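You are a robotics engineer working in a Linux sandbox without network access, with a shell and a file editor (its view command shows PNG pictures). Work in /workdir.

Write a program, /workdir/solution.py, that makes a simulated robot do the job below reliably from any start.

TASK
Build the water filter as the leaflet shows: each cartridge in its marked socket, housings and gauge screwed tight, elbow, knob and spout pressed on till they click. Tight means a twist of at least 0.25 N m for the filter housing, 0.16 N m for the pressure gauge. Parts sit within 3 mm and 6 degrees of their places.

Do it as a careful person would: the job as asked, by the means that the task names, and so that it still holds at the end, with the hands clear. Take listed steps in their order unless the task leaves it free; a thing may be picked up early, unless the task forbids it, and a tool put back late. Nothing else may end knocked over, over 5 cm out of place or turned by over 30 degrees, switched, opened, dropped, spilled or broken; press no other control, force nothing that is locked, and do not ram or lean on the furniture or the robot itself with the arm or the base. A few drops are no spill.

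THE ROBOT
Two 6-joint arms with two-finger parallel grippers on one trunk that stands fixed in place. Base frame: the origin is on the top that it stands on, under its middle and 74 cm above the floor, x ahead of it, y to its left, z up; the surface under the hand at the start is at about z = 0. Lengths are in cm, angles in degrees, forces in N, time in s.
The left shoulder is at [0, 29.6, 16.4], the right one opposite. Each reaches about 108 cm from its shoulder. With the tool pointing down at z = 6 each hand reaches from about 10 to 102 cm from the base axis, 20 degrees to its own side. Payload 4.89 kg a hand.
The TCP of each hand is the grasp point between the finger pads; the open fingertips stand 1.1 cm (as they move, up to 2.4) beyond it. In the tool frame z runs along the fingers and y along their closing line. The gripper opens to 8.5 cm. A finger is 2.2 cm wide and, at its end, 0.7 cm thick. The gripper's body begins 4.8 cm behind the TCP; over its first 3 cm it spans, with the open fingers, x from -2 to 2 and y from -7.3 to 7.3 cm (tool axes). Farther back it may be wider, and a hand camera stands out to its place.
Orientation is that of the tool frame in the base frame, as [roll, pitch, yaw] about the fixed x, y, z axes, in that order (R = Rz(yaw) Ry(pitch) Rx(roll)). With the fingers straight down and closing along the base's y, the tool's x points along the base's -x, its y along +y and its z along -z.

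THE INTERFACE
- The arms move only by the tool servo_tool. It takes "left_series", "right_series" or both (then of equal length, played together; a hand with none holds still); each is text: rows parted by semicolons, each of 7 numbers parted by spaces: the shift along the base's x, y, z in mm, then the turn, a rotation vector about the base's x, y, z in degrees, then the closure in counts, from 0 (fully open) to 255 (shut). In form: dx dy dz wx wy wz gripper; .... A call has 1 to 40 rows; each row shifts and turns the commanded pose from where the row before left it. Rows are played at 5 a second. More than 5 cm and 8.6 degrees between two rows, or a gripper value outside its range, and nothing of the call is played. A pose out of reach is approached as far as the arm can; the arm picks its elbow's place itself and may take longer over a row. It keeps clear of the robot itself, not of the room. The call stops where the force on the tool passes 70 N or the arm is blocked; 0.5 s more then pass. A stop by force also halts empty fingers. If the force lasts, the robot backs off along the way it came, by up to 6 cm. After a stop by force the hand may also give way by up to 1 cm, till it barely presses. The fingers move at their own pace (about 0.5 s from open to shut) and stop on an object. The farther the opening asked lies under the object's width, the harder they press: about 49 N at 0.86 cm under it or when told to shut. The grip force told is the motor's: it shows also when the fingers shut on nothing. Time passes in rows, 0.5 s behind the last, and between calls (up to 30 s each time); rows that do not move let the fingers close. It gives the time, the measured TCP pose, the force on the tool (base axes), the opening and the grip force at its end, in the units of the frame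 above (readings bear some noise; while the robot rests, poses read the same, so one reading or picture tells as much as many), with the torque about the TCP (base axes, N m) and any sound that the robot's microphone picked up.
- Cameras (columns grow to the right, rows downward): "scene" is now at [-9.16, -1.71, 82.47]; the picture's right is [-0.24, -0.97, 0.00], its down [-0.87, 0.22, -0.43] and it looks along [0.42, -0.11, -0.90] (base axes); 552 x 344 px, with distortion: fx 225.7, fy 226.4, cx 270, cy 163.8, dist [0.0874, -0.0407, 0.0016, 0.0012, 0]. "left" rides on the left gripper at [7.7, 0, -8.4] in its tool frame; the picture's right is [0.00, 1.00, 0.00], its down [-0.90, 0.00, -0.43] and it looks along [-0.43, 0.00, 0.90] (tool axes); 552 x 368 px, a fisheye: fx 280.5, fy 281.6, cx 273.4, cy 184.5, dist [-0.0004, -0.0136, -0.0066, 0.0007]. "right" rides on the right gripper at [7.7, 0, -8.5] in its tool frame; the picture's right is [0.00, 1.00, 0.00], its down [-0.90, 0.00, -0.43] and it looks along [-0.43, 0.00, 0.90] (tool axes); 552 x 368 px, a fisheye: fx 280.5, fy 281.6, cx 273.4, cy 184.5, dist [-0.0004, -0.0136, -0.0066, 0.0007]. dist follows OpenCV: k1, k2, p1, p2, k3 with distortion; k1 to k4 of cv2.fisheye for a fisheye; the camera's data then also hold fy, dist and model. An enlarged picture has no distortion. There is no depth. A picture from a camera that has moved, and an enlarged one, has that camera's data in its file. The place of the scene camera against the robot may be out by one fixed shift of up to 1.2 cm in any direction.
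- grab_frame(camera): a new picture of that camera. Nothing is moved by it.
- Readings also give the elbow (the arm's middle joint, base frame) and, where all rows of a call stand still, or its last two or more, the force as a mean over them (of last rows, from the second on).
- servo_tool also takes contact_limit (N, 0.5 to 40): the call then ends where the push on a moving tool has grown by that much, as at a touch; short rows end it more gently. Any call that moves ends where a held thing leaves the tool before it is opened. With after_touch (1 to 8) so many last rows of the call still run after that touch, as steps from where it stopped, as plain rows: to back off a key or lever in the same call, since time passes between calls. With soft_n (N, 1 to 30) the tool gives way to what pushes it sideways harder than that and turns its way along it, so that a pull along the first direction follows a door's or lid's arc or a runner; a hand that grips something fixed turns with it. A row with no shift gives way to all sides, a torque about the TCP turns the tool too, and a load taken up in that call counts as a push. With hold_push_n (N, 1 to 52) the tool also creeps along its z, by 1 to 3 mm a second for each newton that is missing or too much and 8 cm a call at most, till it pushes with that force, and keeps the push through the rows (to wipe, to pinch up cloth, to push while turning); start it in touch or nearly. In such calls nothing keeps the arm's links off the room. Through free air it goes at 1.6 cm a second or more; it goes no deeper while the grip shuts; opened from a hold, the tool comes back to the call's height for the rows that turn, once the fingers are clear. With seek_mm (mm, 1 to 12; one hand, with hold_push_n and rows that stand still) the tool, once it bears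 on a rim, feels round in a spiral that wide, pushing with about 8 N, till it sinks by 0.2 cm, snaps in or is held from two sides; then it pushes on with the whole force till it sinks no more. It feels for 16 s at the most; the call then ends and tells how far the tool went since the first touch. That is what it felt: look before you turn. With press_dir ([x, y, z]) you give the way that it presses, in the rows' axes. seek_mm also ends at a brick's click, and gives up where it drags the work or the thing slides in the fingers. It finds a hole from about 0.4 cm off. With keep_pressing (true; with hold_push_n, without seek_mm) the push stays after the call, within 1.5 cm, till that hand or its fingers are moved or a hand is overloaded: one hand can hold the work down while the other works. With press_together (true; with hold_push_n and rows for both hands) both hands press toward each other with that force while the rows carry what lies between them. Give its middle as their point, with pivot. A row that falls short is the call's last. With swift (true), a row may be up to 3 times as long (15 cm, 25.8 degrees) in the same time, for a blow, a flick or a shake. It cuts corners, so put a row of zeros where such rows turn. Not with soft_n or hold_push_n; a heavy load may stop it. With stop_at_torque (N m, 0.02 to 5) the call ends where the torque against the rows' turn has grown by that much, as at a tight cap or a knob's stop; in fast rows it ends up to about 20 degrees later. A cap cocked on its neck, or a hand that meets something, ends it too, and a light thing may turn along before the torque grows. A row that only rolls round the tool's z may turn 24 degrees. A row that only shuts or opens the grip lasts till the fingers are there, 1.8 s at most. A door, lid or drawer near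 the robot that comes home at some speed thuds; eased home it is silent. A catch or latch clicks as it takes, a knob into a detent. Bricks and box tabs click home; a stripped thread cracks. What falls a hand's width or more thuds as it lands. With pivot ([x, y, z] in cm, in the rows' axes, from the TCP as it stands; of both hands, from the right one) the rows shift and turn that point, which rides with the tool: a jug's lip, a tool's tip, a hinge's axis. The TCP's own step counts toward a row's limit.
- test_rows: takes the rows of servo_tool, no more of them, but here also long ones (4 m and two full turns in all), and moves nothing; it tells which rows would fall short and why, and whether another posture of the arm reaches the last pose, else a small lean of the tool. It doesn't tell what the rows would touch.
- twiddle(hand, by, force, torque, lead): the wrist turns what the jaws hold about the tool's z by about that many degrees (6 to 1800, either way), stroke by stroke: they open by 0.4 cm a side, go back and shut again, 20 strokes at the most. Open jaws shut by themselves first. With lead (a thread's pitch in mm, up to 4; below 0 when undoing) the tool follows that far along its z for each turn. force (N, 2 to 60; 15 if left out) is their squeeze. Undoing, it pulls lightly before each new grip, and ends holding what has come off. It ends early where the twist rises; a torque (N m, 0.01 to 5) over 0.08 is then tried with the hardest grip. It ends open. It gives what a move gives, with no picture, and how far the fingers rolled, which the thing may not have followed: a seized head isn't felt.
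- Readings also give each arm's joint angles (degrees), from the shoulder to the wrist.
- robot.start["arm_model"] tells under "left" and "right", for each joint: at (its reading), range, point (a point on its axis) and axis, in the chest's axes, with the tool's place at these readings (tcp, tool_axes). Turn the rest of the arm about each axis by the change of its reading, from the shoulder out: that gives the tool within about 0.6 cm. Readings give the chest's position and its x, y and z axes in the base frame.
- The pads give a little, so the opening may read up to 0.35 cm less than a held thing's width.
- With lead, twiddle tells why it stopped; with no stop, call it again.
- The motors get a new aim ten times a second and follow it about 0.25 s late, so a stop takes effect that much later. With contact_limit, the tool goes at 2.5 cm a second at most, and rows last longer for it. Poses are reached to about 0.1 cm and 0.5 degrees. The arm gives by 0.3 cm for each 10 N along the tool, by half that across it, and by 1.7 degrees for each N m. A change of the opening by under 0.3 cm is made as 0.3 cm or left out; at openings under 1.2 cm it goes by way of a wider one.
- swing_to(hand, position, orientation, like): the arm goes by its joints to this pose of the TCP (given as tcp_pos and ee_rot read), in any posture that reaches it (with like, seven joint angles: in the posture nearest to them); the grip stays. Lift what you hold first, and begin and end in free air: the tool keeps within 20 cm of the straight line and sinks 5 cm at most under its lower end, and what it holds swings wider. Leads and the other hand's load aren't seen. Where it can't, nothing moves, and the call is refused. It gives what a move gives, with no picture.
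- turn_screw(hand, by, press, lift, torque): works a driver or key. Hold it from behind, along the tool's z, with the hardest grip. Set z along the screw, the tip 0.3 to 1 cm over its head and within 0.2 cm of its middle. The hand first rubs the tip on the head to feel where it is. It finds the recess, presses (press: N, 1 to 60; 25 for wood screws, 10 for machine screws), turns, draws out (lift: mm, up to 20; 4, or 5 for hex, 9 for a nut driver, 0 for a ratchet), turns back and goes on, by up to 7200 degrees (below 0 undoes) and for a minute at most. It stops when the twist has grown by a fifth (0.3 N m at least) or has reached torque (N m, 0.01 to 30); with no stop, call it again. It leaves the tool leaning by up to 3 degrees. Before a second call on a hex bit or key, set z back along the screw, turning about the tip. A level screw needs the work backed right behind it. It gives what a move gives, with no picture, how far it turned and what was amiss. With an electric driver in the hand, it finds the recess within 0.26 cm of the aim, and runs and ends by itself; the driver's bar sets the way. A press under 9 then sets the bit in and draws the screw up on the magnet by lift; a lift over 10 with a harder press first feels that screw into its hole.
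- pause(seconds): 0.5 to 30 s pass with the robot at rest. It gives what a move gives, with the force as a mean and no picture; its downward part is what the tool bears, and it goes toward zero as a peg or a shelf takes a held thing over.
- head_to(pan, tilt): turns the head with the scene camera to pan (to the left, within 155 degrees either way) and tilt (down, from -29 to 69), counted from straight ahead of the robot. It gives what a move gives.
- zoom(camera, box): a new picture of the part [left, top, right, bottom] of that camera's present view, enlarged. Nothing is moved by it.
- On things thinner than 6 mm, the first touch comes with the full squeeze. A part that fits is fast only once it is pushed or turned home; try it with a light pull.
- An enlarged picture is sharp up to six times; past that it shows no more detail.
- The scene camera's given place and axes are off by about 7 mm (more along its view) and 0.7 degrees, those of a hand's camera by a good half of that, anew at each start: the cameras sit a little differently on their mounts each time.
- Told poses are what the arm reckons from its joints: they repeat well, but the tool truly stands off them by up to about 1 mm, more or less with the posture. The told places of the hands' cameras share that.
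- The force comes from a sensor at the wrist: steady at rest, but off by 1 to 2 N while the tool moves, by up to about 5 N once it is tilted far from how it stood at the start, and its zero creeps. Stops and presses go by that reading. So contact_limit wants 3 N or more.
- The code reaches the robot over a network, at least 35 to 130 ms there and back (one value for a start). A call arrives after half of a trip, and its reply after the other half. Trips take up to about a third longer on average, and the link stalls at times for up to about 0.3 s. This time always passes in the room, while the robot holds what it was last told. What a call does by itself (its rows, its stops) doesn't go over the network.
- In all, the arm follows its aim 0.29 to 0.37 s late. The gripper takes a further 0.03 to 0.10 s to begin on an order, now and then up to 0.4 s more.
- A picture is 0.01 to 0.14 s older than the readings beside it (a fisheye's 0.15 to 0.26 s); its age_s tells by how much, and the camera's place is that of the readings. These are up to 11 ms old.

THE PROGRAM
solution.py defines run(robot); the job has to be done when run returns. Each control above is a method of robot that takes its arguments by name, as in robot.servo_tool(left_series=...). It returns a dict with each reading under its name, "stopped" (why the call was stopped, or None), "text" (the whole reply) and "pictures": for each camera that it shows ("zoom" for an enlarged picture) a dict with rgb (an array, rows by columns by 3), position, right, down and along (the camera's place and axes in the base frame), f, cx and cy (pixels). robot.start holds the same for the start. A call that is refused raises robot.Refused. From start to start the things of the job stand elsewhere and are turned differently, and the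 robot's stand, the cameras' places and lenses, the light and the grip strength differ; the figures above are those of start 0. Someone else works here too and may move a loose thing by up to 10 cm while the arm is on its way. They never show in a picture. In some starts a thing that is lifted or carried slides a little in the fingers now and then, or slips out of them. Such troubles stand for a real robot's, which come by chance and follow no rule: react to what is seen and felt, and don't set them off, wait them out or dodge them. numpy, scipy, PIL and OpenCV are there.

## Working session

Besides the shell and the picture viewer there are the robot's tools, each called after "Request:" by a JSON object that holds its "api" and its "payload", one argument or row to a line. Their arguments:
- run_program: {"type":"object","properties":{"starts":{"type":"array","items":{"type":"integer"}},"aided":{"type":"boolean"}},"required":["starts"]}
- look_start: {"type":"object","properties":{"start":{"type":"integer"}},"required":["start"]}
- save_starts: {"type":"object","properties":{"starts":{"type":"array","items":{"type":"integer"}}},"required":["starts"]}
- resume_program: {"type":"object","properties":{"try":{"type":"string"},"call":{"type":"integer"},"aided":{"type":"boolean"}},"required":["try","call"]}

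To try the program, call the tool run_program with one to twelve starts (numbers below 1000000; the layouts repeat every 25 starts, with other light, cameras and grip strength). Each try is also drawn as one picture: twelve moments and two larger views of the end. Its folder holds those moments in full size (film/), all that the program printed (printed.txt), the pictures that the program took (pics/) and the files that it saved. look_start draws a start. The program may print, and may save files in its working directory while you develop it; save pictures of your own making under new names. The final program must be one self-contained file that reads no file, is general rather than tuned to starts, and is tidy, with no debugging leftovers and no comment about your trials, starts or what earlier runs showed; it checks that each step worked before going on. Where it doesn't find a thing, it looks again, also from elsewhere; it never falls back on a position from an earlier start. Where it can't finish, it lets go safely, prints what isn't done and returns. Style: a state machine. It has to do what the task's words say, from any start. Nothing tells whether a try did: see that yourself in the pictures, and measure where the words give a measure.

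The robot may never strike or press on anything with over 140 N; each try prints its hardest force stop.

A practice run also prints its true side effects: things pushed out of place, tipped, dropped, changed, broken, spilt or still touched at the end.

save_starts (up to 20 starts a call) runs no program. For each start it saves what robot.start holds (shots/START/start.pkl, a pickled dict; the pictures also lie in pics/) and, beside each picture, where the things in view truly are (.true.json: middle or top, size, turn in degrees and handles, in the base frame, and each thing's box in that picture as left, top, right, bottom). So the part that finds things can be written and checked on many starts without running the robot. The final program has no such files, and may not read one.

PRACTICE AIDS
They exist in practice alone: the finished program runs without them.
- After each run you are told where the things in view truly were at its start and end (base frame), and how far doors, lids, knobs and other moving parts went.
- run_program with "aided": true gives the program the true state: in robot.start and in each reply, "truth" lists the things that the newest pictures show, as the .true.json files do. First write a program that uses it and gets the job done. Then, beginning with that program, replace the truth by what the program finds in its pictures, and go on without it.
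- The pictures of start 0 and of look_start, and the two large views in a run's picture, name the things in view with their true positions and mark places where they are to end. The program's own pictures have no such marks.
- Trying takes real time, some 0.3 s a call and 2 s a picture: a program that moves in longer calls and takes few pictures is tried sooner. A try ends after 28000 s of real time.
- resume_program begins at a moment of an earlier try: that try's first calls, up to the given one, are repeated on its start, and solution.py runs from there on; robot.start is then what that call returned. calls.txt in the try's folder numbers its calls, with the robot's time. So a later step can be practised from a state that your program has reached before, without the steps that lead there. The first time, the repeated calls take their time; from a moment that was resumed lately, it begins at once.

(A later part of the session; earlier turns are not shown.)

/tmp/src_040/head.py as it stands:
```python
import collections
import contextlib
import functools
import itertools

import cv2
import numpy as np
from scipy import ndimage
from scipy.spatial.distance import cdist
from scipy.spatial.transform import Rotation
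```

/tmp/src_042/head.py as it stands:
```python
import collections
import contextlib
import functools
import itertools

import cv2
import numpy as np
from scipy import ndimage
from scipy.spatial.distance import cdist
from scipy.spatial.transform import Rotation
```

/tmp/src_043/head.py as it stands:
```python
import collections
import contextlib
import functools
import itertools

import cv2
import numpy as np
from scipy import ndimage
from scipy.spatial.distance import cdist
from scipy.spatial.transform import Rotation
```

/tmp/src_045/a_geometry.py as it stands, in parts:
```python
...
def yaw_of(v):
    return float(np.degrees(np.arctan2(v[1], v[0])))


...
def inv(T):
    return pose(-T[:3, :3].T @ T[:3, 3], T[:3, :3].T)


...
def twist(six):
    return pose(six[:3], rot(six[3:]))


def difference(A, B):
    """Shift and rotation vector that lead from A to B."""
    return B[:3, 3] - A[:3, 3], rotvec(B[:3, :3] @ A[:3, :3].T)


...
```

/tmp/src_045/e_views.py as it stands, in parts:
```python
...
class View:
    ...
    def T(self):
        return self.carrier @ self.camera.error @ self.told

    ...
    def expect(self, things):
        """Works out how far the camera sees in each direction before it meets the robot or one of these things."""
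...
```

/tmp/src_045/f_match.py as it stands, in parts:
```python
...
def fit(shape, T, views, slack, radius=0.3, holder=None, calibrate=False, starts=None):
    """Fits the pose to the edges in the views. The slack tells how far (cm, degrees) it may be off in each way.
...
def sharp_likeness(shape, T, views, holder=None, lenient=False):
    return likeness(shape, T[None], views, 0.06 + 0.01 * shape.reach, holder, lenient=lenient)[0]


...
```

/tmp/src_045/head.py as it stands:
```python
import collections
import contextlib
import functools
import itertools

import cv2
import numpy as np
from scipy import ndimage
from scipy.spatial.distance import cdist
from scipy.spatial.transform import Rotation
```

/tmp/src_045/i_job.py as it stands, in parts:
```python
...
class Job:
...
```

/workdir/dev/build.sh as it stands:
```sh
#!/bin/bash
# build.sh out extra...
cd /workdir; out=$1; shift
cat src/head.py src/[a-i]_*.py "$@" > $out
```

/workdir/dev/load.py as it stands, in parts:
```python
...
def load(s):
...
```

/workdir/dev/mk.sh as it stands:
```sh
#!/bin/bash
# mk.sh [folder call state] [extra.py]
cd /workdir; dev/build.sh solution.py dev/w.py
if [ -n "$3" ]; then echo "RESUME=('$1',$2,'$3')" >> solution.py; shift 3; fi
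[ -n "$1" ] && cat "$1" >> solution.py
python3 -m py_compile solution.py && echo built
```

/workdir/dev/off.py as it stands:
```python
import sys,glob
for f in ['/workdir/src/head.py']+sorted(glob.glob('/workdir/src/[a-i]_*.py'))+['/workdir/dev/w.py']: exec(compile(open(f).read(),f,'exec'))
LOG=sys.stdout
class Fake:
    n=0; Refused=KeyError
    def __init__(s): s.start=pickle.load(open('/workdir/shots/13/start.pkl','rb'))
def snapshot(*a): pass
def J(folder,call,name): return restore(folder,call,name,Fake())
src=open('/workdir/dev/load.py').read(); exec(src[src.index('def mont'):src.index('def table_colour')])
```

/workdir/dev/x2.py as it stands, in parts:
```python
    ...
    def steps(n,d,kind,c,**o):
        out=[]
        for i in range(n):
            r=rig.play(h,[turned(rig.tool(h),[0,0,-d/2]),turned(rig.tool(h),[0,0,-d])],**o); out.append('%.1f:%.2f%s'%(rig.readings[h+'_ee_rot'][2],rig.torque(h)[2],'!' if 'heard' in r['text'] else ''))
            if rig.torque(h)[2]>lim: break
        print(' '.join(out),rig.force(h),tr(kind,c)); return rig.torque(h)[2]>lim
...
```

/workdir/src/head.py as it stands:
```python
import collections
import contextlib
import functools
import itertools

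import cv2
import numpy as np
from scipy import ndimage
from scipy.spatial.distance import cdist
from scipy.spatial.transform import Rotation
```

View /tmp/m.png

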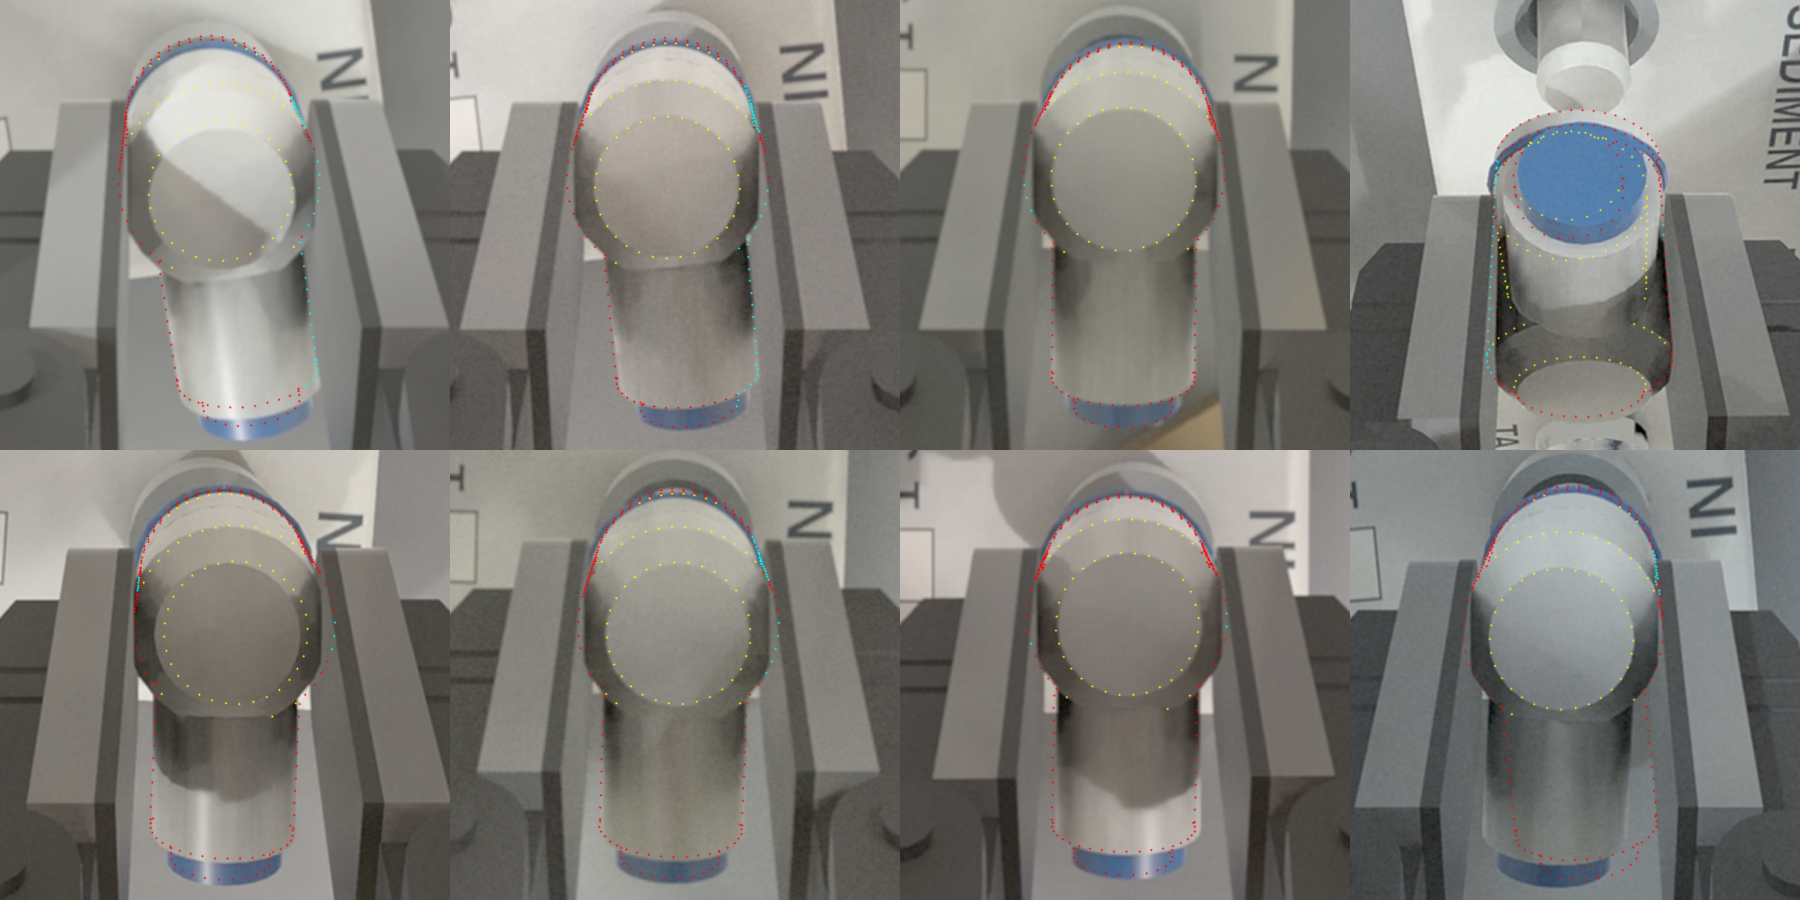

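```bash
cd /workdir; cat /tmp/one.py; cat > /tmp/yaw.py <<'E'

def before(job):
    job.steps=job.steps[:1]
    job.finish=lambda: None
    Job.__getstate__=lambda s:{k:v for k,v in s.__dict__.items() if k not in('check_shoulders','finish')}
def tell(s,name):
    r=s.rig.robot._r.grab_frame(camera=s.hand)
    c=[t for t in r.get('truth') or [] if t['name'] in ('inlet elbow','filter base')]
    print(name,[{k:v for k,v in t.items() if k in('centre','turn','yaw','tilt','rpy','yaw_deg')} or t for t in c], 'est',yaw_of(s.part.T[:3,0]),yaw_of(s.eyes.base.T[:3,0]))
def after(name):
    f=getattr(Job,name)
    def g(s,*a,**k):
        r=f(s,*a,**k); tell(s,name+str([x for x in a if np.isscalar(x)])); return r
    g.__name__=name; setattr(Job,name,g)
for k in ('push','let_go','clear_of_part','come_down','touch_top','lift_off'): after(k)
E
python3 -c "
import json,glob
d=json.load(open(glob.glob('/workdir/shots/13/pics/*scene*.true.json')[0])); 
d=d if isinstance(d,list) else d.get('things',d); print(str([t for t in d if 'elbow' in t['name']])[:600])"; dev/mk.sh 045_start165 795 insert /tmp/yaw.py; grep -E '^ +#(79[4-9]|8[01][0-9]) ' runs/045_start165/log.txt | cut -c1-200 | head -24
```

```text
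def before(job):
    job.steps[:]=job.steps[:1]; Job.finish=lambda s:None
[{'name': 'inlet elbow', 'centre': [31.3, -34.4, 0.9], 'size': [3.6, 2.0, 3.0], 'yaw': -80.0, 'tilt': 90, 'foot_top_z': [-0.3, 2.1], 'box': [348, 165, 358, 174]}]
built
      #795 r n2 [36.94, 7.11, 9.87] [-179.2, -22.6, -96.1] F [-0.6, 0.6, -0.7] T [-0.13, -0.03, 0.03] g 2.0 43.1 
      #796 r n16 contac=3.5 [36.96, 7.16, 9.26] [-179.2, -22.6, -96.1] F [-0.7, -0.2, 0.1] T [-0.11, -0.03, 0.02] g 2.0 43.3 ['stopped in row 8 (right hand): touch the tool got']
      #797 r n6 hold_p=9 [36.89, 7.13, 8.74] [-179.2, -22.6, -96.1] F [-0.8, 0.0, -0.9] T [-0.08, -0.09, 0.04] g 2.0 43.0 
      #798 r n6 hold_p=22 [36.98, 7.22, 8.3] [-179.1, -23.1, -96.2] F [-1.8, -4.4, 23.0] T [-0.44, 0.09, -0.01] g 2.0 43.3 
      #799 r n6 hold_p=35 [37.0, 7.24, 8.06] [-179.0, -23.3, -96.2] F [-3.0, -6.1, 31.5] T [-0.61, 0.09, 0.0] g 2.0 44.1 
      #800 r n1 [36.96, 7.25, 8.08] [-178.8, -23.5, -96.2] F [-0.5, -2.0, 9.4] T [-0.25, -0.07, 0.03] g 2.0 42.9 
      #801 r n1 [36.98, 7.22, 8.15] [-179.1, -23.7, -96.0] F [-0.7, -1.4, 3.8] T [-0.24, -0.03, 0.01] g 2.0 43.0 
      #802 r n1 [36.97, 7.21, 8.16] [-179.1, -23.6, -96.0] F [0.7, -0.7, 1.4] T [-0.12, -0.16, 0.07] g 2.0 43.1 
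      #803 r n1 [36.87, 7.23, 8.06] [-179.1, -23.6, -96.0] F [-0.5, -0.1, -1.5] T [-0.1, -0.03, 0.0] g 3.05 0.2 
      #804 r n5 [36.96, 8.89, 11.94] [-179.1, -23.6, -96.0] F [-1.0, -0.5, -1.9] T [-0.08, -0.09, 0.05] g 3.05 0.1 
      #805 r n1 [36.97, 8.89, 11.95] [-179.1, -23.7, -96.0] F [-0.8, -0.3, -2.1] T [-0.1, -0.07, 0.04] g 0.0 41.0 
      #806 l n40 [42.85, 68.84, 40.18] [176.9, 4.5, -133.5] F [-0.1, -0.7, 0.0] T [0.1, -0.04, -0.02] g 3.65 0.1 
      #807 l n4 [34.07, 80.0, 37.94] [-179.8, 0.6, -109.9] F [-0.4, 0.0, 0.3] T [0.0, -0.07, -0.02] g 3.65 0.0 
      #808 r n20 [36.96, 5.99, 11.78] [-179.8, -0.2, -74.9] F [0.0, -0.3, 0.0] T [-0.01, 0.01, -0.02] g 0.0 40.5 
      #809 r n2 [36.84, 5.97, 11.81] [-179.8, -0.3, -74.9] F [-0.3, 0.0, -0.5] T [-0.06, -0.01, -0.02] g 0.0 41.0 
      #810 r n2 [36.93, 6.01, 11.78] [-179.8, -0.3, -74.9] F [-0.3, 0.1, -0.8] T [-0.07, -0.01, 0.0] g 0.0 41.0 
      #811 r n14 contac=4 [36.98, 6.06, 9.95] [-179.8, -0.3, -74.9] F [-0.1, 0.3, 0.7] T [-0.05, 0.01, -0.01] g 0.0 41.7 ['stopped in row 12 (right hand): touch the tool got']
      #812 r n8 hold_p=50 [37.01, 6.09, 9.8] [-179.5, -0.3, -74.9] F [-8.1, -6.2, 51.5] T [-0.3, 0.26, -0.02] g 0.0 41.2 ['heard: snap']
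      #813 r n1 [36.98, 6.06, 9.82] [-179.7, -0.1, -74.9] F [2.0, 2.4, 13.9] T [-0.03, -0.01, 0.0] g 0.0 40.8 
      #814 r n1 [36.9, 6.03, 9.84] [-179.9, -0.4, -74.9] F [2.2, 2.9, 4.7] T [0.01, 0.03, -0.02] g 0.0 41.3 
      #815 r n1 [36.82, 5.97, 9.85] [179.9, -0.6, -74.9] F [0.6, 0.2, 0.3] T [-0.06, 0.06, -0.03] g 0.0 40.8 
      #816 r n3 [36.88, 5.98, 12.37] [179.8, -0.2, -74.9] F [0.0, 0.0, -1.4] T [-0.06, 0.03, -0.02] g 0.0 40.3 
      #817 r n2 [36.91, 6.0, 14.42] [179.8, -0.2, -74.9] F [-0.1, -0.1, -0.7] T [-0.05, 0.0, -0.03] g 0.0 40.8 
      #818 r n22 [40.39, -40.62, 15.14] [158.9, 15.4, -66.0] F [0.5, -0.5, -0.9] T [-0.03, 0.09, -0.03] g 0.0 41.5 
```

Request:
{"api": "resume_program", "payload": {
  "try": "045_start165",
  "call": 795,
  "aided": true
}}

```text
start 165: the program ran to its end; ended at 1698 s after 29 calls; force stops 0; side effects: none; picture: runs/046_start165/film.png
truly, at the start (base frame, cm): filter base middle [40.1, -5.5, 2.7], turned -96.0 degrees; rubber gasket middle [29.8, 31.9, 1.8], turned -64.0 degrees; sediment cartridge middle [19.3, -4.7, 5.0], turned 81.0 degrees; rubber gasket middle [33.5, 24.2, 1.8], turned -64.0 degrees; carbon cartridge middle [45.3, 29.2, 5.0], turned -1.0 degrees; rubber gasket middle [37.2, 16.6, 1.8], turned -64.0 degrees; mineral cartridge middle [19.5, 16.6, 5.0], turned -8.0 degrees; mesh strainer middle [30.2, -42.5, 1.3], turned 12.0 degrees; filter housing middle [46.5, -25.5, 2.9], turned 2.0 degrees; filter housing middle [49.1, -41.8, 2.9], turned 81.0 degrees; filter housing middle [34.5, -56.1, 2.9], turned -104.0 degrees; inlet elbow middle [38.3, -25.8, 0.9], turned -141.0 degrees; pressure gauge middle [34.9, -41.0, 1.5], turned -2.0 degrees; tap knob middle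 [23.9, -58.0, 1.4], turned -129.0 degrees; swan-neck spout middle [23.4, -18.5, 1.3], turned 12.0 degrees; water filter leaflet middle [65.4, 0.8, 13.3], turned -90.0 degrees
truly, at the end (base frame, cm): filter base middle [40.0, -5.5, 2.7], turned -96.0 degrees; rubber gasket middle [41.8, -14.1, 3.2], turned 99.0 degrees; sediment cartridge middle [43.8, 2.6, 8.0], turned 11.0 degrees; rubber gasket middle [42.8, -5.8, 3.2], turned -160.0 degrees; carbon cartridge middle [42.9, -5.8, 8.0], turned -86.0 degrees; rubber gasket middle [43.8, 2.6, 3.2], turned 113.0 degrees; mineral cartridge middle [41.9, -14.2, 8.0], turned -96.0 degrees; mesh strainer middle [36.9, 5.8, 4.3], turned 23.0 degrees; filter housing middle [43.8, 2.6, 8.8], turned -57.0 degrees; filter housing middle [42.8, -5.8, 8.8], turned -12.0 degrees; filter housing middle [41.9, -14.1, 8.8], turned 32.0 degrees; inlet elbow middle [36.9, 6.6, 5.9], turned -95.0 degrees; pressure gauge middle [34.9, -41.0, 1.5], turned -2.0 degrees; swan-neck spout middle [23.4, -18.5, 1.3], turned 12.0 degrees; gasket rest middle [33.5, 24.1, 0.8], turned -64.0 degrees; water filter leaflet middle [65.4, 0.8, 13.3], turned -90.0 degrees
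push[9] [{'centre': [40.0, -5.5, 2.7], 'yaw': -96.0, 'tilt': 0}, {'centre': [37.0, 6.7, 6.5], 'yaw': -96.0, 'tilt': 1}] est 83.77864054089774 -96.4961468183262
push[22] [{'centre': [40.0, -5.5, 2.7], 'yaw': -96.0, 'tilt': 0}, {'centre': [37.0, 6.7, 5.9], 'yaw': -96.0, 'tilt': 6}] est 83.7548465458334 -96.4961468183262
push[35] [{'centre': [40.0, -5.5, 2.7], 'yaw': -96.0, 'tilt': 0}, {'centre': [37.0, 6.7, 5.9], 'yaw': -96.0, 'tilt': 6}] est 83.75484537487617 -96.4961468183262
let_go[] [{'centre': [40.0, -5.5, 2.7], 'yaw': -96.0, 'tilt': 0}, {'centre': [36.9, 6.5, 6.0], 'yaw': -95.0, 'tilt': 0}] est 83.93107176565113 -96.4961468183262
clear_of_part[] [{'centre': [40.0, -5.5, 2.7], 'yaw': -96.0, 'tilt': 0}, {'centre': [36.9, 6.5, 6.0], 'yaw': -95.0, 'tilt': 0}] est 83.93107176565113 -96.4961468183262
come_down[0.0, 1.8999999999999997] [{'centre': [40.0, -5.5, 2.7], 'yaw': -96.0, 'tilt': 0}, {'centre': [36.9, 6.5, 6.0], 'yaw': -95.0, 'tilt': 0}] est 83.93107176565113 -96.4961468183262
touch_top[] [{'centre': [40.0, -5.5, 2.7], 'yaw': -96.0, 'tilt': 0}, {'centre': [36.9, 6.5, 6.0], 'yaw': -95.0, 'tilt': 0}] est 83.93107176565113 -96.4961468183262
push[50, 8] [{'centre': [40.0, -5.5, 2.7], 'yaw': -96.0, 'tilt': 0}, {'centre': [37.0, 6.6, 5.9], 'yaw': -95.0, 'tilt': 1}] est 83.93107176565113 -96.4961468183262
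lift_off[] [{'centre': [40.0, -5.5, 2.7], 'yaw': -96.0, 'tilt': 0}, {'centre': [36.9, 6.6, 5.9], 'yaw': -95.0, 'tilt': 0}] est 83.93107176565113 -96.4961468183262
end #815 t1698 cpu3 left 0 mem 99
```

```bash
cd /workdir; export OMP_NUM_THREADS=1; cat > /tmp/t4.py <<'E'
exec(open('/workdir/dev/off.py').read())
job0=J('045_start162',759,'aim'); T=job0.rig.load[job0.hand][1]
job=J('045_start162',773,'insert'); rig=job.rig; part=job.part; h=job.hand; shape=part.shape
print(shape.reach, shape.centre)
for views in (job.recent[2:4],job.recent[-2:]):
    for v in views: v.expect([t for t in rig.things if t is not part])
    spread=np.array([0.9,0.15,0.9,2,10,10])
    for a in (-10,-7.5,-5,-2.5,0,2.5,5,7.5,10):
        S=T@twist([0,0,0,0,0,a])
        U=fit(shape,T,views,spread+0.01,0.15,h,starts=[S]*len(views))
        d=difference(np.eye(4),inv(T)@U)
        print(a,'start %.2f'%sharp_likeness(shape,S,views,h,True),'fit %.2f'%sharp_likeness(shape,U,views,h,True),[round(sharp_likeness(shape,U,[v],h,True),2) for v in views],d[0],d[1].round(1))
E
python3 /tmp/t4.py; for f in runs/04[235]_start*; do echo -n "${f:5} "; grep -v -E '^ +#' $f/log.txt | sed -n '/^INSERT.*elbow/,/^TICK_OFF.*elbow/p' | grep -E 'push|PRESS' | awk '{ if ($1=="push") printf "%sN:%s%s ", $3,$6,($NF=="True"?"*":""); else printf "| "}'; echo; done
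```

```text
2.352916731342637 [ 0.85 -0.    1.5 ]
-10 start 0.37 fit 0.52 [np.float64(0.39), np.float64(0.59)] [-0.12 -0.12  0.12] [-3.3  0.7 -7. ]
-7.5 start 0.36 fit 0.53 [np.float64(0.4), np.float64(0.59)] [-0.12 -0.12  0.11] [-3.3  0.5 -6.8]
-5 start 0.37 fit 0.55 [np.float64(0.44), np.float64(0.59)] [-0.14 -0.1   0.1 ] [-3.1  0.8 -5.1]
-2.5 start 0.39 fit 0.54 [np.float64(0.45), np.float64(0.53)] [-0.15 -0.1   0.09] [-2.6  1.4 -3.9]
0 start 0.39 fit 0.50 [np.float64(0.47), np.float64(0.39)] [-0.16 -0.08  0.12] [-1.4  3.6 -1.3]
2.5 start 0.36 fit 0.48 [np.float64(0.46), np.float64(0.36)] [-0.19 -0.06  0.09] [-1.   4.2  5.6]
5 start 0.40 fit 0.48 [np.float64(0.45), np.float64(0.36)] [-0.19 -0.05  0.08] [-1.   4.1  6.1]
7.5 start 0.37 fit 0.47 [np.float64(0.45), np.float64(0.33)] [-0.19 -0.05  0.1 ] [-0.9  4.4  6.5]
10 start 0.36 fit 0.47 [np.float64(0.46), np.float64(0.3)] [-0.21 -0.04  0.07] [-0.6  4.5  8. ]
-10 start 0.38 fit 0.66 [np.float64(0.64), np.float64(0.45)] [-0.19 -0.02 -0.06] [-0.1  2.  -3.7]
-7.5 start 0.43 fit 0.71 [np.float64(0.66), np.float64(0.53)] [-0.16 -0.04 -0.04] [-0.6  0.7 -3. ]
-5 start 0.53 fit 0.71 [np.float64(0.67), np.float64(0.53)] [-0.16 -0.05 -0.04] [-0.5  0.5 -2.8]
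-2.5 start 0.48 fit 0.71 [np.float64(0.67), np.float64(0.54)] [-0.15 -0.06 -0.04] [-0.7  0.3 -2.7]
0 start 0.39 fit 0.71 [np.float64(0.66), np.float64(0.55)] [-0.16 -0.05 -0.02] [-0.6  0.6 -2.5]
2.5 start 0.38 fit 0.56 [np.float64(0.54), np.float64(0.37)] [-0.21 -0.   -0.08] [0.7 3.2 5.3]
5 start 0.38 fit 0.53 [np.float64(0.52), np.float64(0.34)] [-0.21 -0.01 -0.04] [0.6 4.1 5.8]
7.5 start 0.34 fit 0.54 [np.float64(0.53), np.float64(0.36)] [-0.21 -0.01 -0.06] [0.6 3.4 8.1]
10 start 0.38 fit 0.57 [np.float64(0.56), np.float64(0.35)] [-0.21 -0.   -0.07] [0.8 3.3 9.2]
042_start101 9N:4.85 22N:4.82 35N:4.70* 
042_start102 9N:4.68 22N:4.63 35N:4.45* 
042_start103 9N:4.50 22N:4.48 35N:4.22* 
042_start109 9N:4.65 22N:4.64 35N:4.63 | 50N:4.67* 
042_start117 9N:4.56 22N:4.53 35N:4.41* 
042_start122 9N:4.60 22N:4.47* 
042_start123 9N:4.62 22N:4.59 35N:4.38* 
042_start125 9N:4.65 22N:4.66 35N:4.49 | 50N:4.48* 
042_start131 9N:4.60 22N:4.59 35N:4.56 | 50N:4.61* 
042_start135 9N:4.51 22N:4.49 35N:4.37* 
043_start152 
043_start154 9N:4.58 22N:4.56 35N:4.45* 
043_start155 9N:5.51 9N:5.51 9N:4.51 22N:4.49 35N:4.35* 
043_start157 9N:4.61 22N:4.59 35N:4.55 | 50N:4.57* 
043_start159 9N:4.65 22N:4.61 35N:4.45* 
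043_start161 9N:4.56 22N:4.57 35N:4.55 | 50N:4.59* 
043_start163 9N:4.54 22N:4.55 35N:4.46 | 50N:4.50* 
043_start164 
043_start168 
043_start172 9N:4.54 22N:4.54 35N:4.42* 
045_start150 9N:4.49 22N:4.47 35N:4.36* 
045_start152 9N:4.49 22N:4.45 35N:4.36* 
045_start158 9N:4.58 22N:4.56 35N:4.36* 
045_start162 9N:4.56 22N:4.55 35N:4.41 | 50N:4.45* 
045_start165 9N:5.04 22N:4.61 35N:4.37 | 50N:4.48* 
045_start166 9N:4.62 22N:4.61 35N:4.59 | 50N:4.60* 
045_start168 9N:4.49 22N:4.47 35N:4.49 | 50N:4.55* 
045_start169 9N:4.49 22N:4.47 35N:4.39* 
045_start170 9N:4.72 22N:4.69 35N:4.53* 
045_start189 9N:4.55 22N:4.54 35N:4.44* 
```

```bash
cd /workdir; cat src/d_motion.py
```

```text
# ----------------------------------------------------------------------------
# Moving: the controls in terms of poses, and paths that keep clear of everything
# ----------------------------------------------------------------------------
OPEN = 8.5
TRAVEL_FLOOR = 9.5  # nothing of a travelling hand or its load comes within TRAVEL_ROOM of this height
TRAVEL_ROOM = 2.0
PARKS = np.array([[swing, -5.0, 90.0, 85.0, 90.0, 0.0] for swing in (-70, -115, -162)])
STAND = Thing("stand", np.eye(4))
POLE = np.array([[0.6, 0, 11], [-9, 0, 83]]), np.array([[-12.2, 0, 76.4], [-9, 0, 84]]), np.array([1.6, 9.0])  # and the head
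SELF_PAIRS = np.array([(i, j) for j, first in enumerate((5, 5, 5, 6, 9, 9, 10)) for i in range(first, 14 if j > 2 else 10)]).T
ARMS_APART = np.full((14, 14), 3.5)
ARMS_APART[3:5, 3:] = ARMS_APART[3:, 3:5] = 7.0  # the elbows are bulkier than their capsules
ARMS_APART[9:, 9:] = 0.0
ARMS_APART[10:, 10:] = ARMS_APART[10:, :3] = -99.0  # these go by the gripper's finer model
FEET_APART = np.array([3.1, 2.2, 3.2, 3.1, 2.2, 2.2])  # from the gripper to the first links of its arm and of the other
LOAD_APART = np.array([0, 0, 0, 4, 4, 1, 1] * 2 + [1, 1, 1, 0, 0])  # from a load to its arm, the other arm and the pole
SWINGS = np.arange(-170.0, 171.0)
JOINT_WEIGHTS = np.array([1, 1, 0.8, 0.5, 0.4, 0.25])


class Setback(Exception):
    """A step didn't come out as it should."""


class NoWay(Setback):
    """An arm can't get somewhere; nothing has gone wrong yet."""


def moved(poses, shifts):
    """Each of the poses with its shift; the arguments broadcast."""
    poses = poses + np.zeros(np.shape(shifts)[:-1] + (4, 4))
    poses[..., :3, 3] += shifts
    return poses


class Rig:
    """The robot with its latest readings, what it holds and what stands round it."""

    def __init__(self, robot):
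        self.robot = robot
        self.readings = dict(robot.start)
        self.arms = {hand: Arm(hand, robot.start) for hand in HANDS}
        self.aims = {hand: self.tool(hand) for hand in HANDS}  # the commanded poses, from which rows count
        self.closure = {hand: 0 for hand in HANDS}
        self.load = {hand: None for hand in HANDS}  # the thing held and its pose in the tool frame
        self.came_by = {hand: [] for hand in HANDS}  # the corners of each arm's last path
        self.things = []
        self.floor = TRAVEL_FLOOR
        self.clicked = self.bumped = False
        self.random = np.random.default_rng(1)

    # --- readings ---
    def note(self, reply):
        self.readings.update(reply)
        self.clicked |= any(line.startswith("heard") and ("snap" in line or "click" in line) for line in reply["text"].splitlines())
        return reply

    def tool(self, hand):
        turn = Rotation.from_euler("xyz", self.readings[hand + "_ee_rot"], degrees=True)
        return pose(self.readings[hand + "_tcp_pos"], turn.as_matrix())

    def joints(self, hand):
        return np.delete(np.array(self.readings[hand + "_joint angles"], float), 2)

    def gap(self, hand):
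        return self.readings[hand + "_finger_gap"]

    def holds(self, hand, grip):
        """Whether the fingers press on something as wide as the grip is meant for."""
        return abs(self.gap(hand) - grip.width) < 0.35 + abs(grip.skew) / 60 and self.readings[hand + "_grasp_force"] > 3

    def force(self, hand):
        return np.array(self.readings[hand + "_force"], float)

    def torque(self, hand):
        return np.array(self.readings[hand + "_ft_torque"], float)

    # --- plain moves ---
    def hold(self, hand, thing, grip):
        """Takes note that the thing is in the hand; the fingers have centred it between them."""
        off = (inv(self.tool(hand)) @ thing.T @ grip.T)[:3, 3]
        self.load[hand] = thing, pose(off * [1, 0, 1]) @ inv(grip.T)

    def play(self, hand, poses, **options):
        """Runs through the poses; an opening among them is taken up on the way. Gives the last reply."""
        for first in range(0, len(poses), 40):
            rows, last = [], self.aims[hand]
            for T in poses[first:first + 40]:
                if np.ndim(T) == 0:
                    self.closure[hand], T = int(np.clip(round(255 * (1 - T / OPEN)), 0, 255)), last
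                shift, turn = difference(last, T)
                rows.append(" ".join(f"{value:.3f}" for value in (*shift * 10, *turn)) + f" {self.closure[hand]}")
                last = T
            reply = self.note(self.robot.servo_tool(**{hand + "_series": ";".join(rows)}, **options))
            shift, turn = difference(last, self.tool(hand))
            arrived = not reply["stopped"] and "hold_push_n" not in options and norm(shift) < 0.2 and norm(turn) < 0.8
            self.aims[hand] = shifted(last, shift / 2) if arrived else self.tool(hand)
            if self.load[hand]:
                thing, in_hand = self.load[hand]
                thing.T = self.tool(hand) @ in_hand
                if "left the tool" in (reply["stopped"] or ""):
                    self.load[hand] = None
                    raise Setback(f"the {thing.kind} slipped out of the {hand} hand")
            self.bumped |= "leant on" in reply["text"]
            if reply["stopped"] or "out of reach" in reply["text"]:
                break
        return reply

    def line(self, hand, goal, step=2.0, **options):
        """Moves straight to a pose, by so many cm a row."""
        shift, turn = difference(self.tool(hand), goal)
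        count = int(max(norm(shift) / step, norm(turn) / 8)) + 1
        return self.play(hand, between(self.tool(hand), goal, count), **options)

    def stand(self, hand, count=1, **options):
        return self.play(hand, [self.aims[hand]] * count, **options)

    def jaws(self, hand, gap):
        return self.play(hand, [gap])

    def short_of(self, hand, goal):
        return norm(difference(self.tool(hand), goal)[0])

    def settle(self, hand, goal):
        """Works off what is left of the way to a pose in free air. The arm ignores tiny steps, so it hops there."""
        for _ in range(3):
            shift, turn = difference(self.tool(hand), goal)
            if norm(shift[:2]) < 0.05 and abs(shift[2]) < 0.15 and norm(turn) < 0.7:
                return
            self.play(hand, between(self.tool(hand), shifted(goal, 0.3 * EZ), int(max(norm(shift), norm(turn) / 6)) + 1) + [goal])
        if self.short_of(hand, goal) > 0.3:
            raise Setback(f"the {hand} hand can't get to where it is to be")

    def feel(self, hand, goal, step=0.5, limit=5.0):
        """Moves straight to a pose, but stops at a touch. Tells whether there was one."""
        return bool(self.line(hand, goal, step, contact_limit=limit)["stopped"])

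    def ease(self, hand, unloaded):
        """Takes the strain out of the arm, so that it doesn't spring when it lets go."""
        for _ in range(3):
            T, strain = self.aims[hand], self.force(hand) - unloaded
            if norm(strain) < 3.5:
                break
            give = 0.015 * (strain + T[:3, 2] * (strain @ T[:3, 2]))
            self.play(hand, [turned(shifted(T, give), self.torque(hand) * 1.2)])

    # --- room to move ---
    def balls(self, gap, load):
        balls = hand_balls(round(gap, 1))
        if load:
            skin = apply(load[1], load[0].shape.skin)
            balls = np.vstack([balls, np.column_stack([skin, np.full(len(skin), 0.1)])])
        return balls

    def standing(self, skip=()):
        """The things that are in no hand."""
        held = [load[0] for load in self.load.values() if load]
        return [thing for thing in self.things if thing not in skip and thing not in held]

    def room_for(self, points, radii, skip=(), floor=0.0):
        """The least gap between sets of balls [m, n, 3] and the things or the table."""
        gaps = points[..., 2] - floor - radii
        radii = np.broadcast_to(radii, gaps.shape)
        for thing in (STAND, *self.standing(skip)):
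            near = np.linalg.norm(points - thing.centre, axis=-1) - radii < thing.shape.reach + 3
            if near.any():
                gaps[near] = np.minimum(gaps[near], thing.distance(points[near]) - radii[near])
        return gaps.min(-1)

    def swing(self, hand):
        """The range of the first joint over which the shoulder's housing meets none of the things."""
        arm, now = self.arms[hand], self.joints(hand)[0]
        gaps = np.full(len(SWINGS), 9.0)
        for thing in self.standing():
            gaps = np.minimum(gaps, arm.shoulder_gaps(SWINGS, thing))
        blocked = SWINGS[gaps < min(0.5, np.interp(now, SWINGS, gaps) - 0.1)]
        return max([-180, *blocked[blocked < now]]), min([180, *blocked[blocked > now]])

    def cramps(self, thing):
        """Whether a thing stands within the sweep of a shoulder."""
        return any(np.min(arm.shoulder_gaps(SWINGS, thing)) < 0.5 for arm in self.arms.values())

    def parks(self, hand):
        """Joints at which the arm is out of the way, from near to far."""
        parks = PARKS.copy()
        parks[:, 0] = np.maximum(parks[:, 0], self.swing(hand)[0] + 1)
        return parks

    def aside(self, hand):
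        """The joints of the other arm once it has made all the way it can."""
        return self.joints(OTHER[hand]) if self.load[OTHER[hand]] else self.parks(OTHER[hand])[-1]

    def feet_margin(self, hand, Q, gap, starts, ends, radii):
        """How much farther than needed the gripper stays off the first links of both arms."""
        T, balls = self.arms[hand].tool(Q), hand_balls(round(self.gap(hand) if gap is None else gap, 1))
        margin = point_gaps((T @ [0, 0, -8, 1])[:, None, :3], starts, ends) - radii - FEET_APART - 13
        near = margin.min(1) < 3
        points = balls[:, :3] @ T[near, :3, :3].transpose(0, 2, 1) + T[near, None, :3, 3]
        gaps = point_gaps(points[:, :, None], starts[near, None], ends[near, None]) - balls[:, 3:]
        margin[near] = gaps.min(1) - radii - FEET_APART
        return margin

    def arm_margin(self, hand, Q, other, gap=None):
        """How much farther than needed the arm's links stay off the robot, the table and the things at joints Q [m, 6]."""
        arm, (low, high) = self.arms[hand], self.swing(hand)
        a, b, r = arm.links(Q)
        c, d, _ = self.arms[OTHER[hand]].links(other)
        i, j = SELF_PAIRS
        shares = np.linspace(0, 1, 7)[:, None, None, None]
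        points = (a[:, 3:9] + shares * (b - a)[:, 3:9]).transpose(1, 0, 2, 3).reshape(len(Q), -1, 3)
        margins = [
            segment_gaps(a[:, i], b[:, i], a[:, j], b[:, j]) - r[i] - r[j] - 3.7,
            segment_gaps(a[:, 3:, None], b[:, 3:, None], POLE[0], POLE[1]) - r[3:, None] - POLE[2] - 2,
            segment_gaps(a[:, :, None], b[:, :, None], c[:, None], d[:, None]) - r[:, None] - r - ARMS_APART,
            self.feet_margin(hand, Q, gap, np.hstack([a[:, :3], c[:, :3]]), np.hstack([b[:, :3], d[:, :3]]), np.tile(r[:3], 2)),
            self.room_for(points[:, 1:], np.tile(r[3:9], 7)[1:]) - 2,
            72 - b[..., 0] - np.maximum(b[..., 2] - 52, 0),  # a wall stands ahead, with a shelf high up
            np.minimum(105 - np.abs(b[..., 1]), 60 + b[..., 0]),
        ]
        margin = np.min([margin.reshape(len(Q), -1).min(1) for margin in margins], 0)
        return np.where(arm.allows(Q) & (Q[:, 0] > low) & (Q[:, 0] < high), margin, -99.0)

    def load_room(self, hand, Q, other, load):
        """How far a load stays off the robot's links at joints Q."""
        (a, b, r), (c, d, _) = self.arms[hand].links(Q), self.arms[OTHER[hand]].links(other)
        starts, ends = (np.hstack([own[:, :7], theirs[:, :10], np.tile(pole, (len(Q), 1, 1))])
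                        for own, theirs, pole in ((a, c, POLE[0]), (b, d, POLE[1])))
        T, points = self.arms[hand].tool(Q) @ load[1], load[0].shape.skin[::4]
        points = points @ T[:, :3, :3].transpose(0, 2, 1) + T[:, None, :3, 3]
        gaps = point_gaps(points[:, :, None], starts[:, None], ends[:, None]).min(1)
        return (gaps - np.concatenate([r[:7], r[:10], POLE[2]]) - LOAD_APART).min(1)

    def room(self, hand, Q, gap=None, load="held", skip=(), floor=0.0, other=None, margin=0.0):
        """How far the hand with its load stays off everything at joints Q [m, 6]; -inf where the arm can't be.

        The other arm counts as it stands, or at the joints given. The arm's links are to keep the margin."""
        Q = np.atleast_2d(Q)
        other = np.broadcast_to(self.joints(OTHER[hand]) if other is None else other, Q.shape)
        load = self.load[hand] if isinstance(load, str) else load
        room = np.full(len(Q), -np.inf)
        good = np.flatnonzero(np.isfinite(Q + other).all(1))
        if len(good):
            good = good[self.arm_margin(hand, Q[good], other[good], gap) > np.broadcast_to(margin, len(Q))[good]]
        if len(good):
            mine = self.balls(self.gap(hand) if gap is None else gap, load)
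            T = self.arms[hand].tool(Q[good])
            points = mine[:, :3] @ T[:, :3, :3].transpose(0, 2, 1) + T[:, None, :3, 3]
            room[good] = self.room_for(points, mine[:, 3], (*skip, load and load[0]), floor)
            if load:
                room[good] = np.minimum(room[good], self.load_room(hand, Q[good], other[good], load))
            their_load = self.load[OTHER[hand]]
            theirs = self.balls(self.gap(OTHER[hand]), their_load if their_load and their_load[0] not in skip else None)
            for k, spots, their_tool in zip(good, points, self.arms[OTHER[hand]].tool(other[good])):
                if norm(spots.mean(0) - their_tool[:3, 3]) < 32:
                    gaps = cdist(spots, apply(their_tool, theirs[:, :3])) - mine[:, 3:] - theirs[:, 3]
                    room[k] = min(room[k], gaps.min())
        return room

    # --- free paths ---
    def joint_path(self, hand, goal):
        """Corners of a clear path in joint space from the present joints, or None."""
        start = self.joints(hand)
        ends = np.array([start, goal])
        pinch = min(self.arm_margin(hand, start[None], self.joints(OTHER[hand])[None])[0] - 0.3, 0)
        at_ends = self.room(hand, ends, margin=pinch)
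        needed, floor = min(TRAVEL_ROOM, at_ends.clip(0.4).min() - 0.2), self.floor
        while floor > 0 and (self.room(hand, ends, floor=floor, margin=pinch) < np.minimum(needed, at_ends)).any():
            floor -= 1.0

        def free(a, b):
            """The share of the way from a to b that is clear."""
            shares = np.linspace(0, 1, int(np.abs((b - a) * JOINT_WEIGHTS).max() / 1.5) + 2)[1:]
            Q = a + shares[:, None] * (b - a)
            gone = np.abs(Q - start).max(1)
            bad = (self.room(hand, Q, floor=max(floor, 0), margin=pinch * (gone < 25)) < needed) & (gone > 2.5)
            return 1.0 if not bad.any() else max(0.0, shares[bad.argmax()] - 2 * shares[0])

        def branch(tree, k):
            return [] if k is None else branch(tree, tree[k][1]) + [tree[k][0]]

        def grow(tree, toward, most):
            k = int(np.argmin([norm((q - toward) * JOINT_WEIGHTS) for q, _ in tree]))
            q = tree[k][0]
            toward = q + (toward - q) * min(1.0, most / (np.abs(toward - q).max() + 1e-9))
            share = free(q, toward)
            if share > 0.1:
                tree.append((q + share * (toward - q), k))
            return share

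        if free(start, goal) == 1:
            return [start, goal]
        trees = [(start, None)], [(goal, None)]
        for corner in self.came_by[hand][-2::-1]:
            grow(trees[0], corner, 999)
        for attempt in range(200):
            mine, theirs = trees[::1 if attempt % 2 else -1]
            share = self.random.random()
            aim = start + share * (goal - start) + self.random.normal(size=6) * (12 + attempt / 5) - [0, 12, 15, 27, 0, 0]
            if grow(mine, aim, 40) > 0.1 and grow(theirs, mine[-1][0], 999) == 1:
                path = branch(trees[0], len(trees[0]) - 1) + branch(trees[1], len(trees[1]) - 1)[::-1][1:]
                short = [path[0]]
                while len(path) > 1:
                    path = path[next(k for k in range(len(path) - 1, 0, -1) if k == 1 or free(path[0], path[k]) == 1):]
                    short.append(path[0])
                return short
        return None

    def path_poses(self, hand, corners):
        """Rows along a joint path, gentle at each corner and slower with a load."""
        poses, pace = [], 2.4 if self.load[hand] else 4.2
        for a, b in zip(corners, corners[1:]):
            T = self.arms[hand].tool(np.linspace(a, b, 61))
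            steps = [max(norm(shift) / pace, norm(turn) / 7.5) for shift, turn in map(difference, T, T[1:])]
            length = np.concatenate([[0], np.cumsum(np.maximum(steps, np.abs(b - a).max() / 600))])
            count = int(length[-1]) + 1
            marks = np.append(np.linspace(0, length[-1], 2 * count + 1)[1::2], length[-1])
            poses += list(self.arms[hand].tool(a + np.interp(marks, length, np.linspace(0, 1, 61))[:, None] * (b - a)))
        return poses

    def make_way(self, hand, Q, farther=0, berth=0.0, stay=False):
        """Parks the other arm as far out as it takes for this one to stand at all the joints Q, or if within a berth.

        If the other arm is hemmed in, this one lets it out, unless it has to stay."""
        other, Q = OTHER[hand], np.atleast_2d(Q)
        Q = Q[np.isfinite(Q).all(1)]
        if self.load[other] or not len(Q):
            return

        def ease_with(joints):
            joints = np.broadcast_to(joints, Q.shape)
            return np.minimum([self.arm_margin(hand, Q, joints), self.room(hand, Q, other=joints, margin=-99)], TRAVEL_ROOM)

        parks, now = self.parks(other), self.joints(other)
        (a, b, r), (c, d, _) = self.arms[hand].links(Q), self.arms[other].links(now)
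        near = (segment_gaps(a[:, :, None], b[:, :, None], c[3:], d[3:]) - r[:, None] - r[3:]).min() < berth
        wanted = ease_with(parks[-1]) - 0.01
        if farther or (berth and near and np.abs(now - parks).max(1).min() > 1) or (ease_with(now) < wanted).any():
            park = next(park for park in parks[farther:] if (ease_with(park) >= wanted).all())
            with contextlib.suppress(NoWay):
                return self.travel(other, park, polite=True)
            if not stay:
                self.travel(hand, self.parks(hand)[0], polite=True)
                self.travel(other, park, polite=True)

    def travel(self, hand, goal, polite=False):
        """Takes the hand to a pose, or the arm to six joint angles, by a clear path."""
        target = goal if goal.ndim == 2 else self.arms[hand].tool(goal)
        joints = self.arms[hand].solve(target)
        if not self.room(hand, joints, other=self.aside(hand))[0] > 0:
            raise NoWay(f"the {hand} hand has no room where it is to go")
        for attempt in range(3):
            if np.abs(joints - self.joints(hand)).max() < 0.3:
                return
            if not polite:
                self.make_way(hand, joints, attempt)
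            corners = self.joint_path(hand, joints) if self.room(hand, joints)[0] > 0 else None
            if corners:
                self.came_by[hand] = corners
                reply = self.play(hand, self.path_poses(hand, corners)[:-1] + [target])
                if reply["stopped"]:
                    self.bumped = True
                    raise Setback(f"the {hand} hand was stopped on its way: {reply['stopped']}")
                if self.short_of(hand, target) < 0.5:
                    return
        raise NoWay(f"the {hand} arm finds no way")

    def lane(self, hand, T, away, other):
        """Poses on a straight line out from T, up to where the hand is free to travel."""
        poses = moved(T, np.arange(0, 24, 1.0)[:, None] * away)
        Q = self.arms[hand].solve(poses)
        room = self.room(hand, Q, floor=self.floor, other=other)
        possible = np.isfinite(room) & (np.abs(Q[:, 5] - Q[0, 5]) < 90)
        count = int(np.cumprod(possible[1:]).sum()) + 1
        free = np.flatnonzero(room[:count] > TRAVEL_ROOM + 0.3)
        return poses[:free[0] + 1 if len(free) else count]

    def approach(self, hand, T, away):
        """Travels to the outer end of the lane that leads to a pose, with the other arm clear of all of it."""
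        poses = self.lane(hand, T, away, self.aside(hand))
        self.make_way(hand, self.arms[hand].solve(poses), berth=8.0)
        self.travel(hand, poses[-1])

    def withdraw(self, hand, away, least=0.0):
        """Leaves by a straight line, till the hand is free to travel."""
        start = shifted(self.tool(hand), least * away)
        self.make_way(hand, self.arms[hand].solve(self.lane(hand, start, away, self.aside(hand))), stay=True)
        self.line(hand, self.lane(hand, start, away, None)[-1], 1.5)
```

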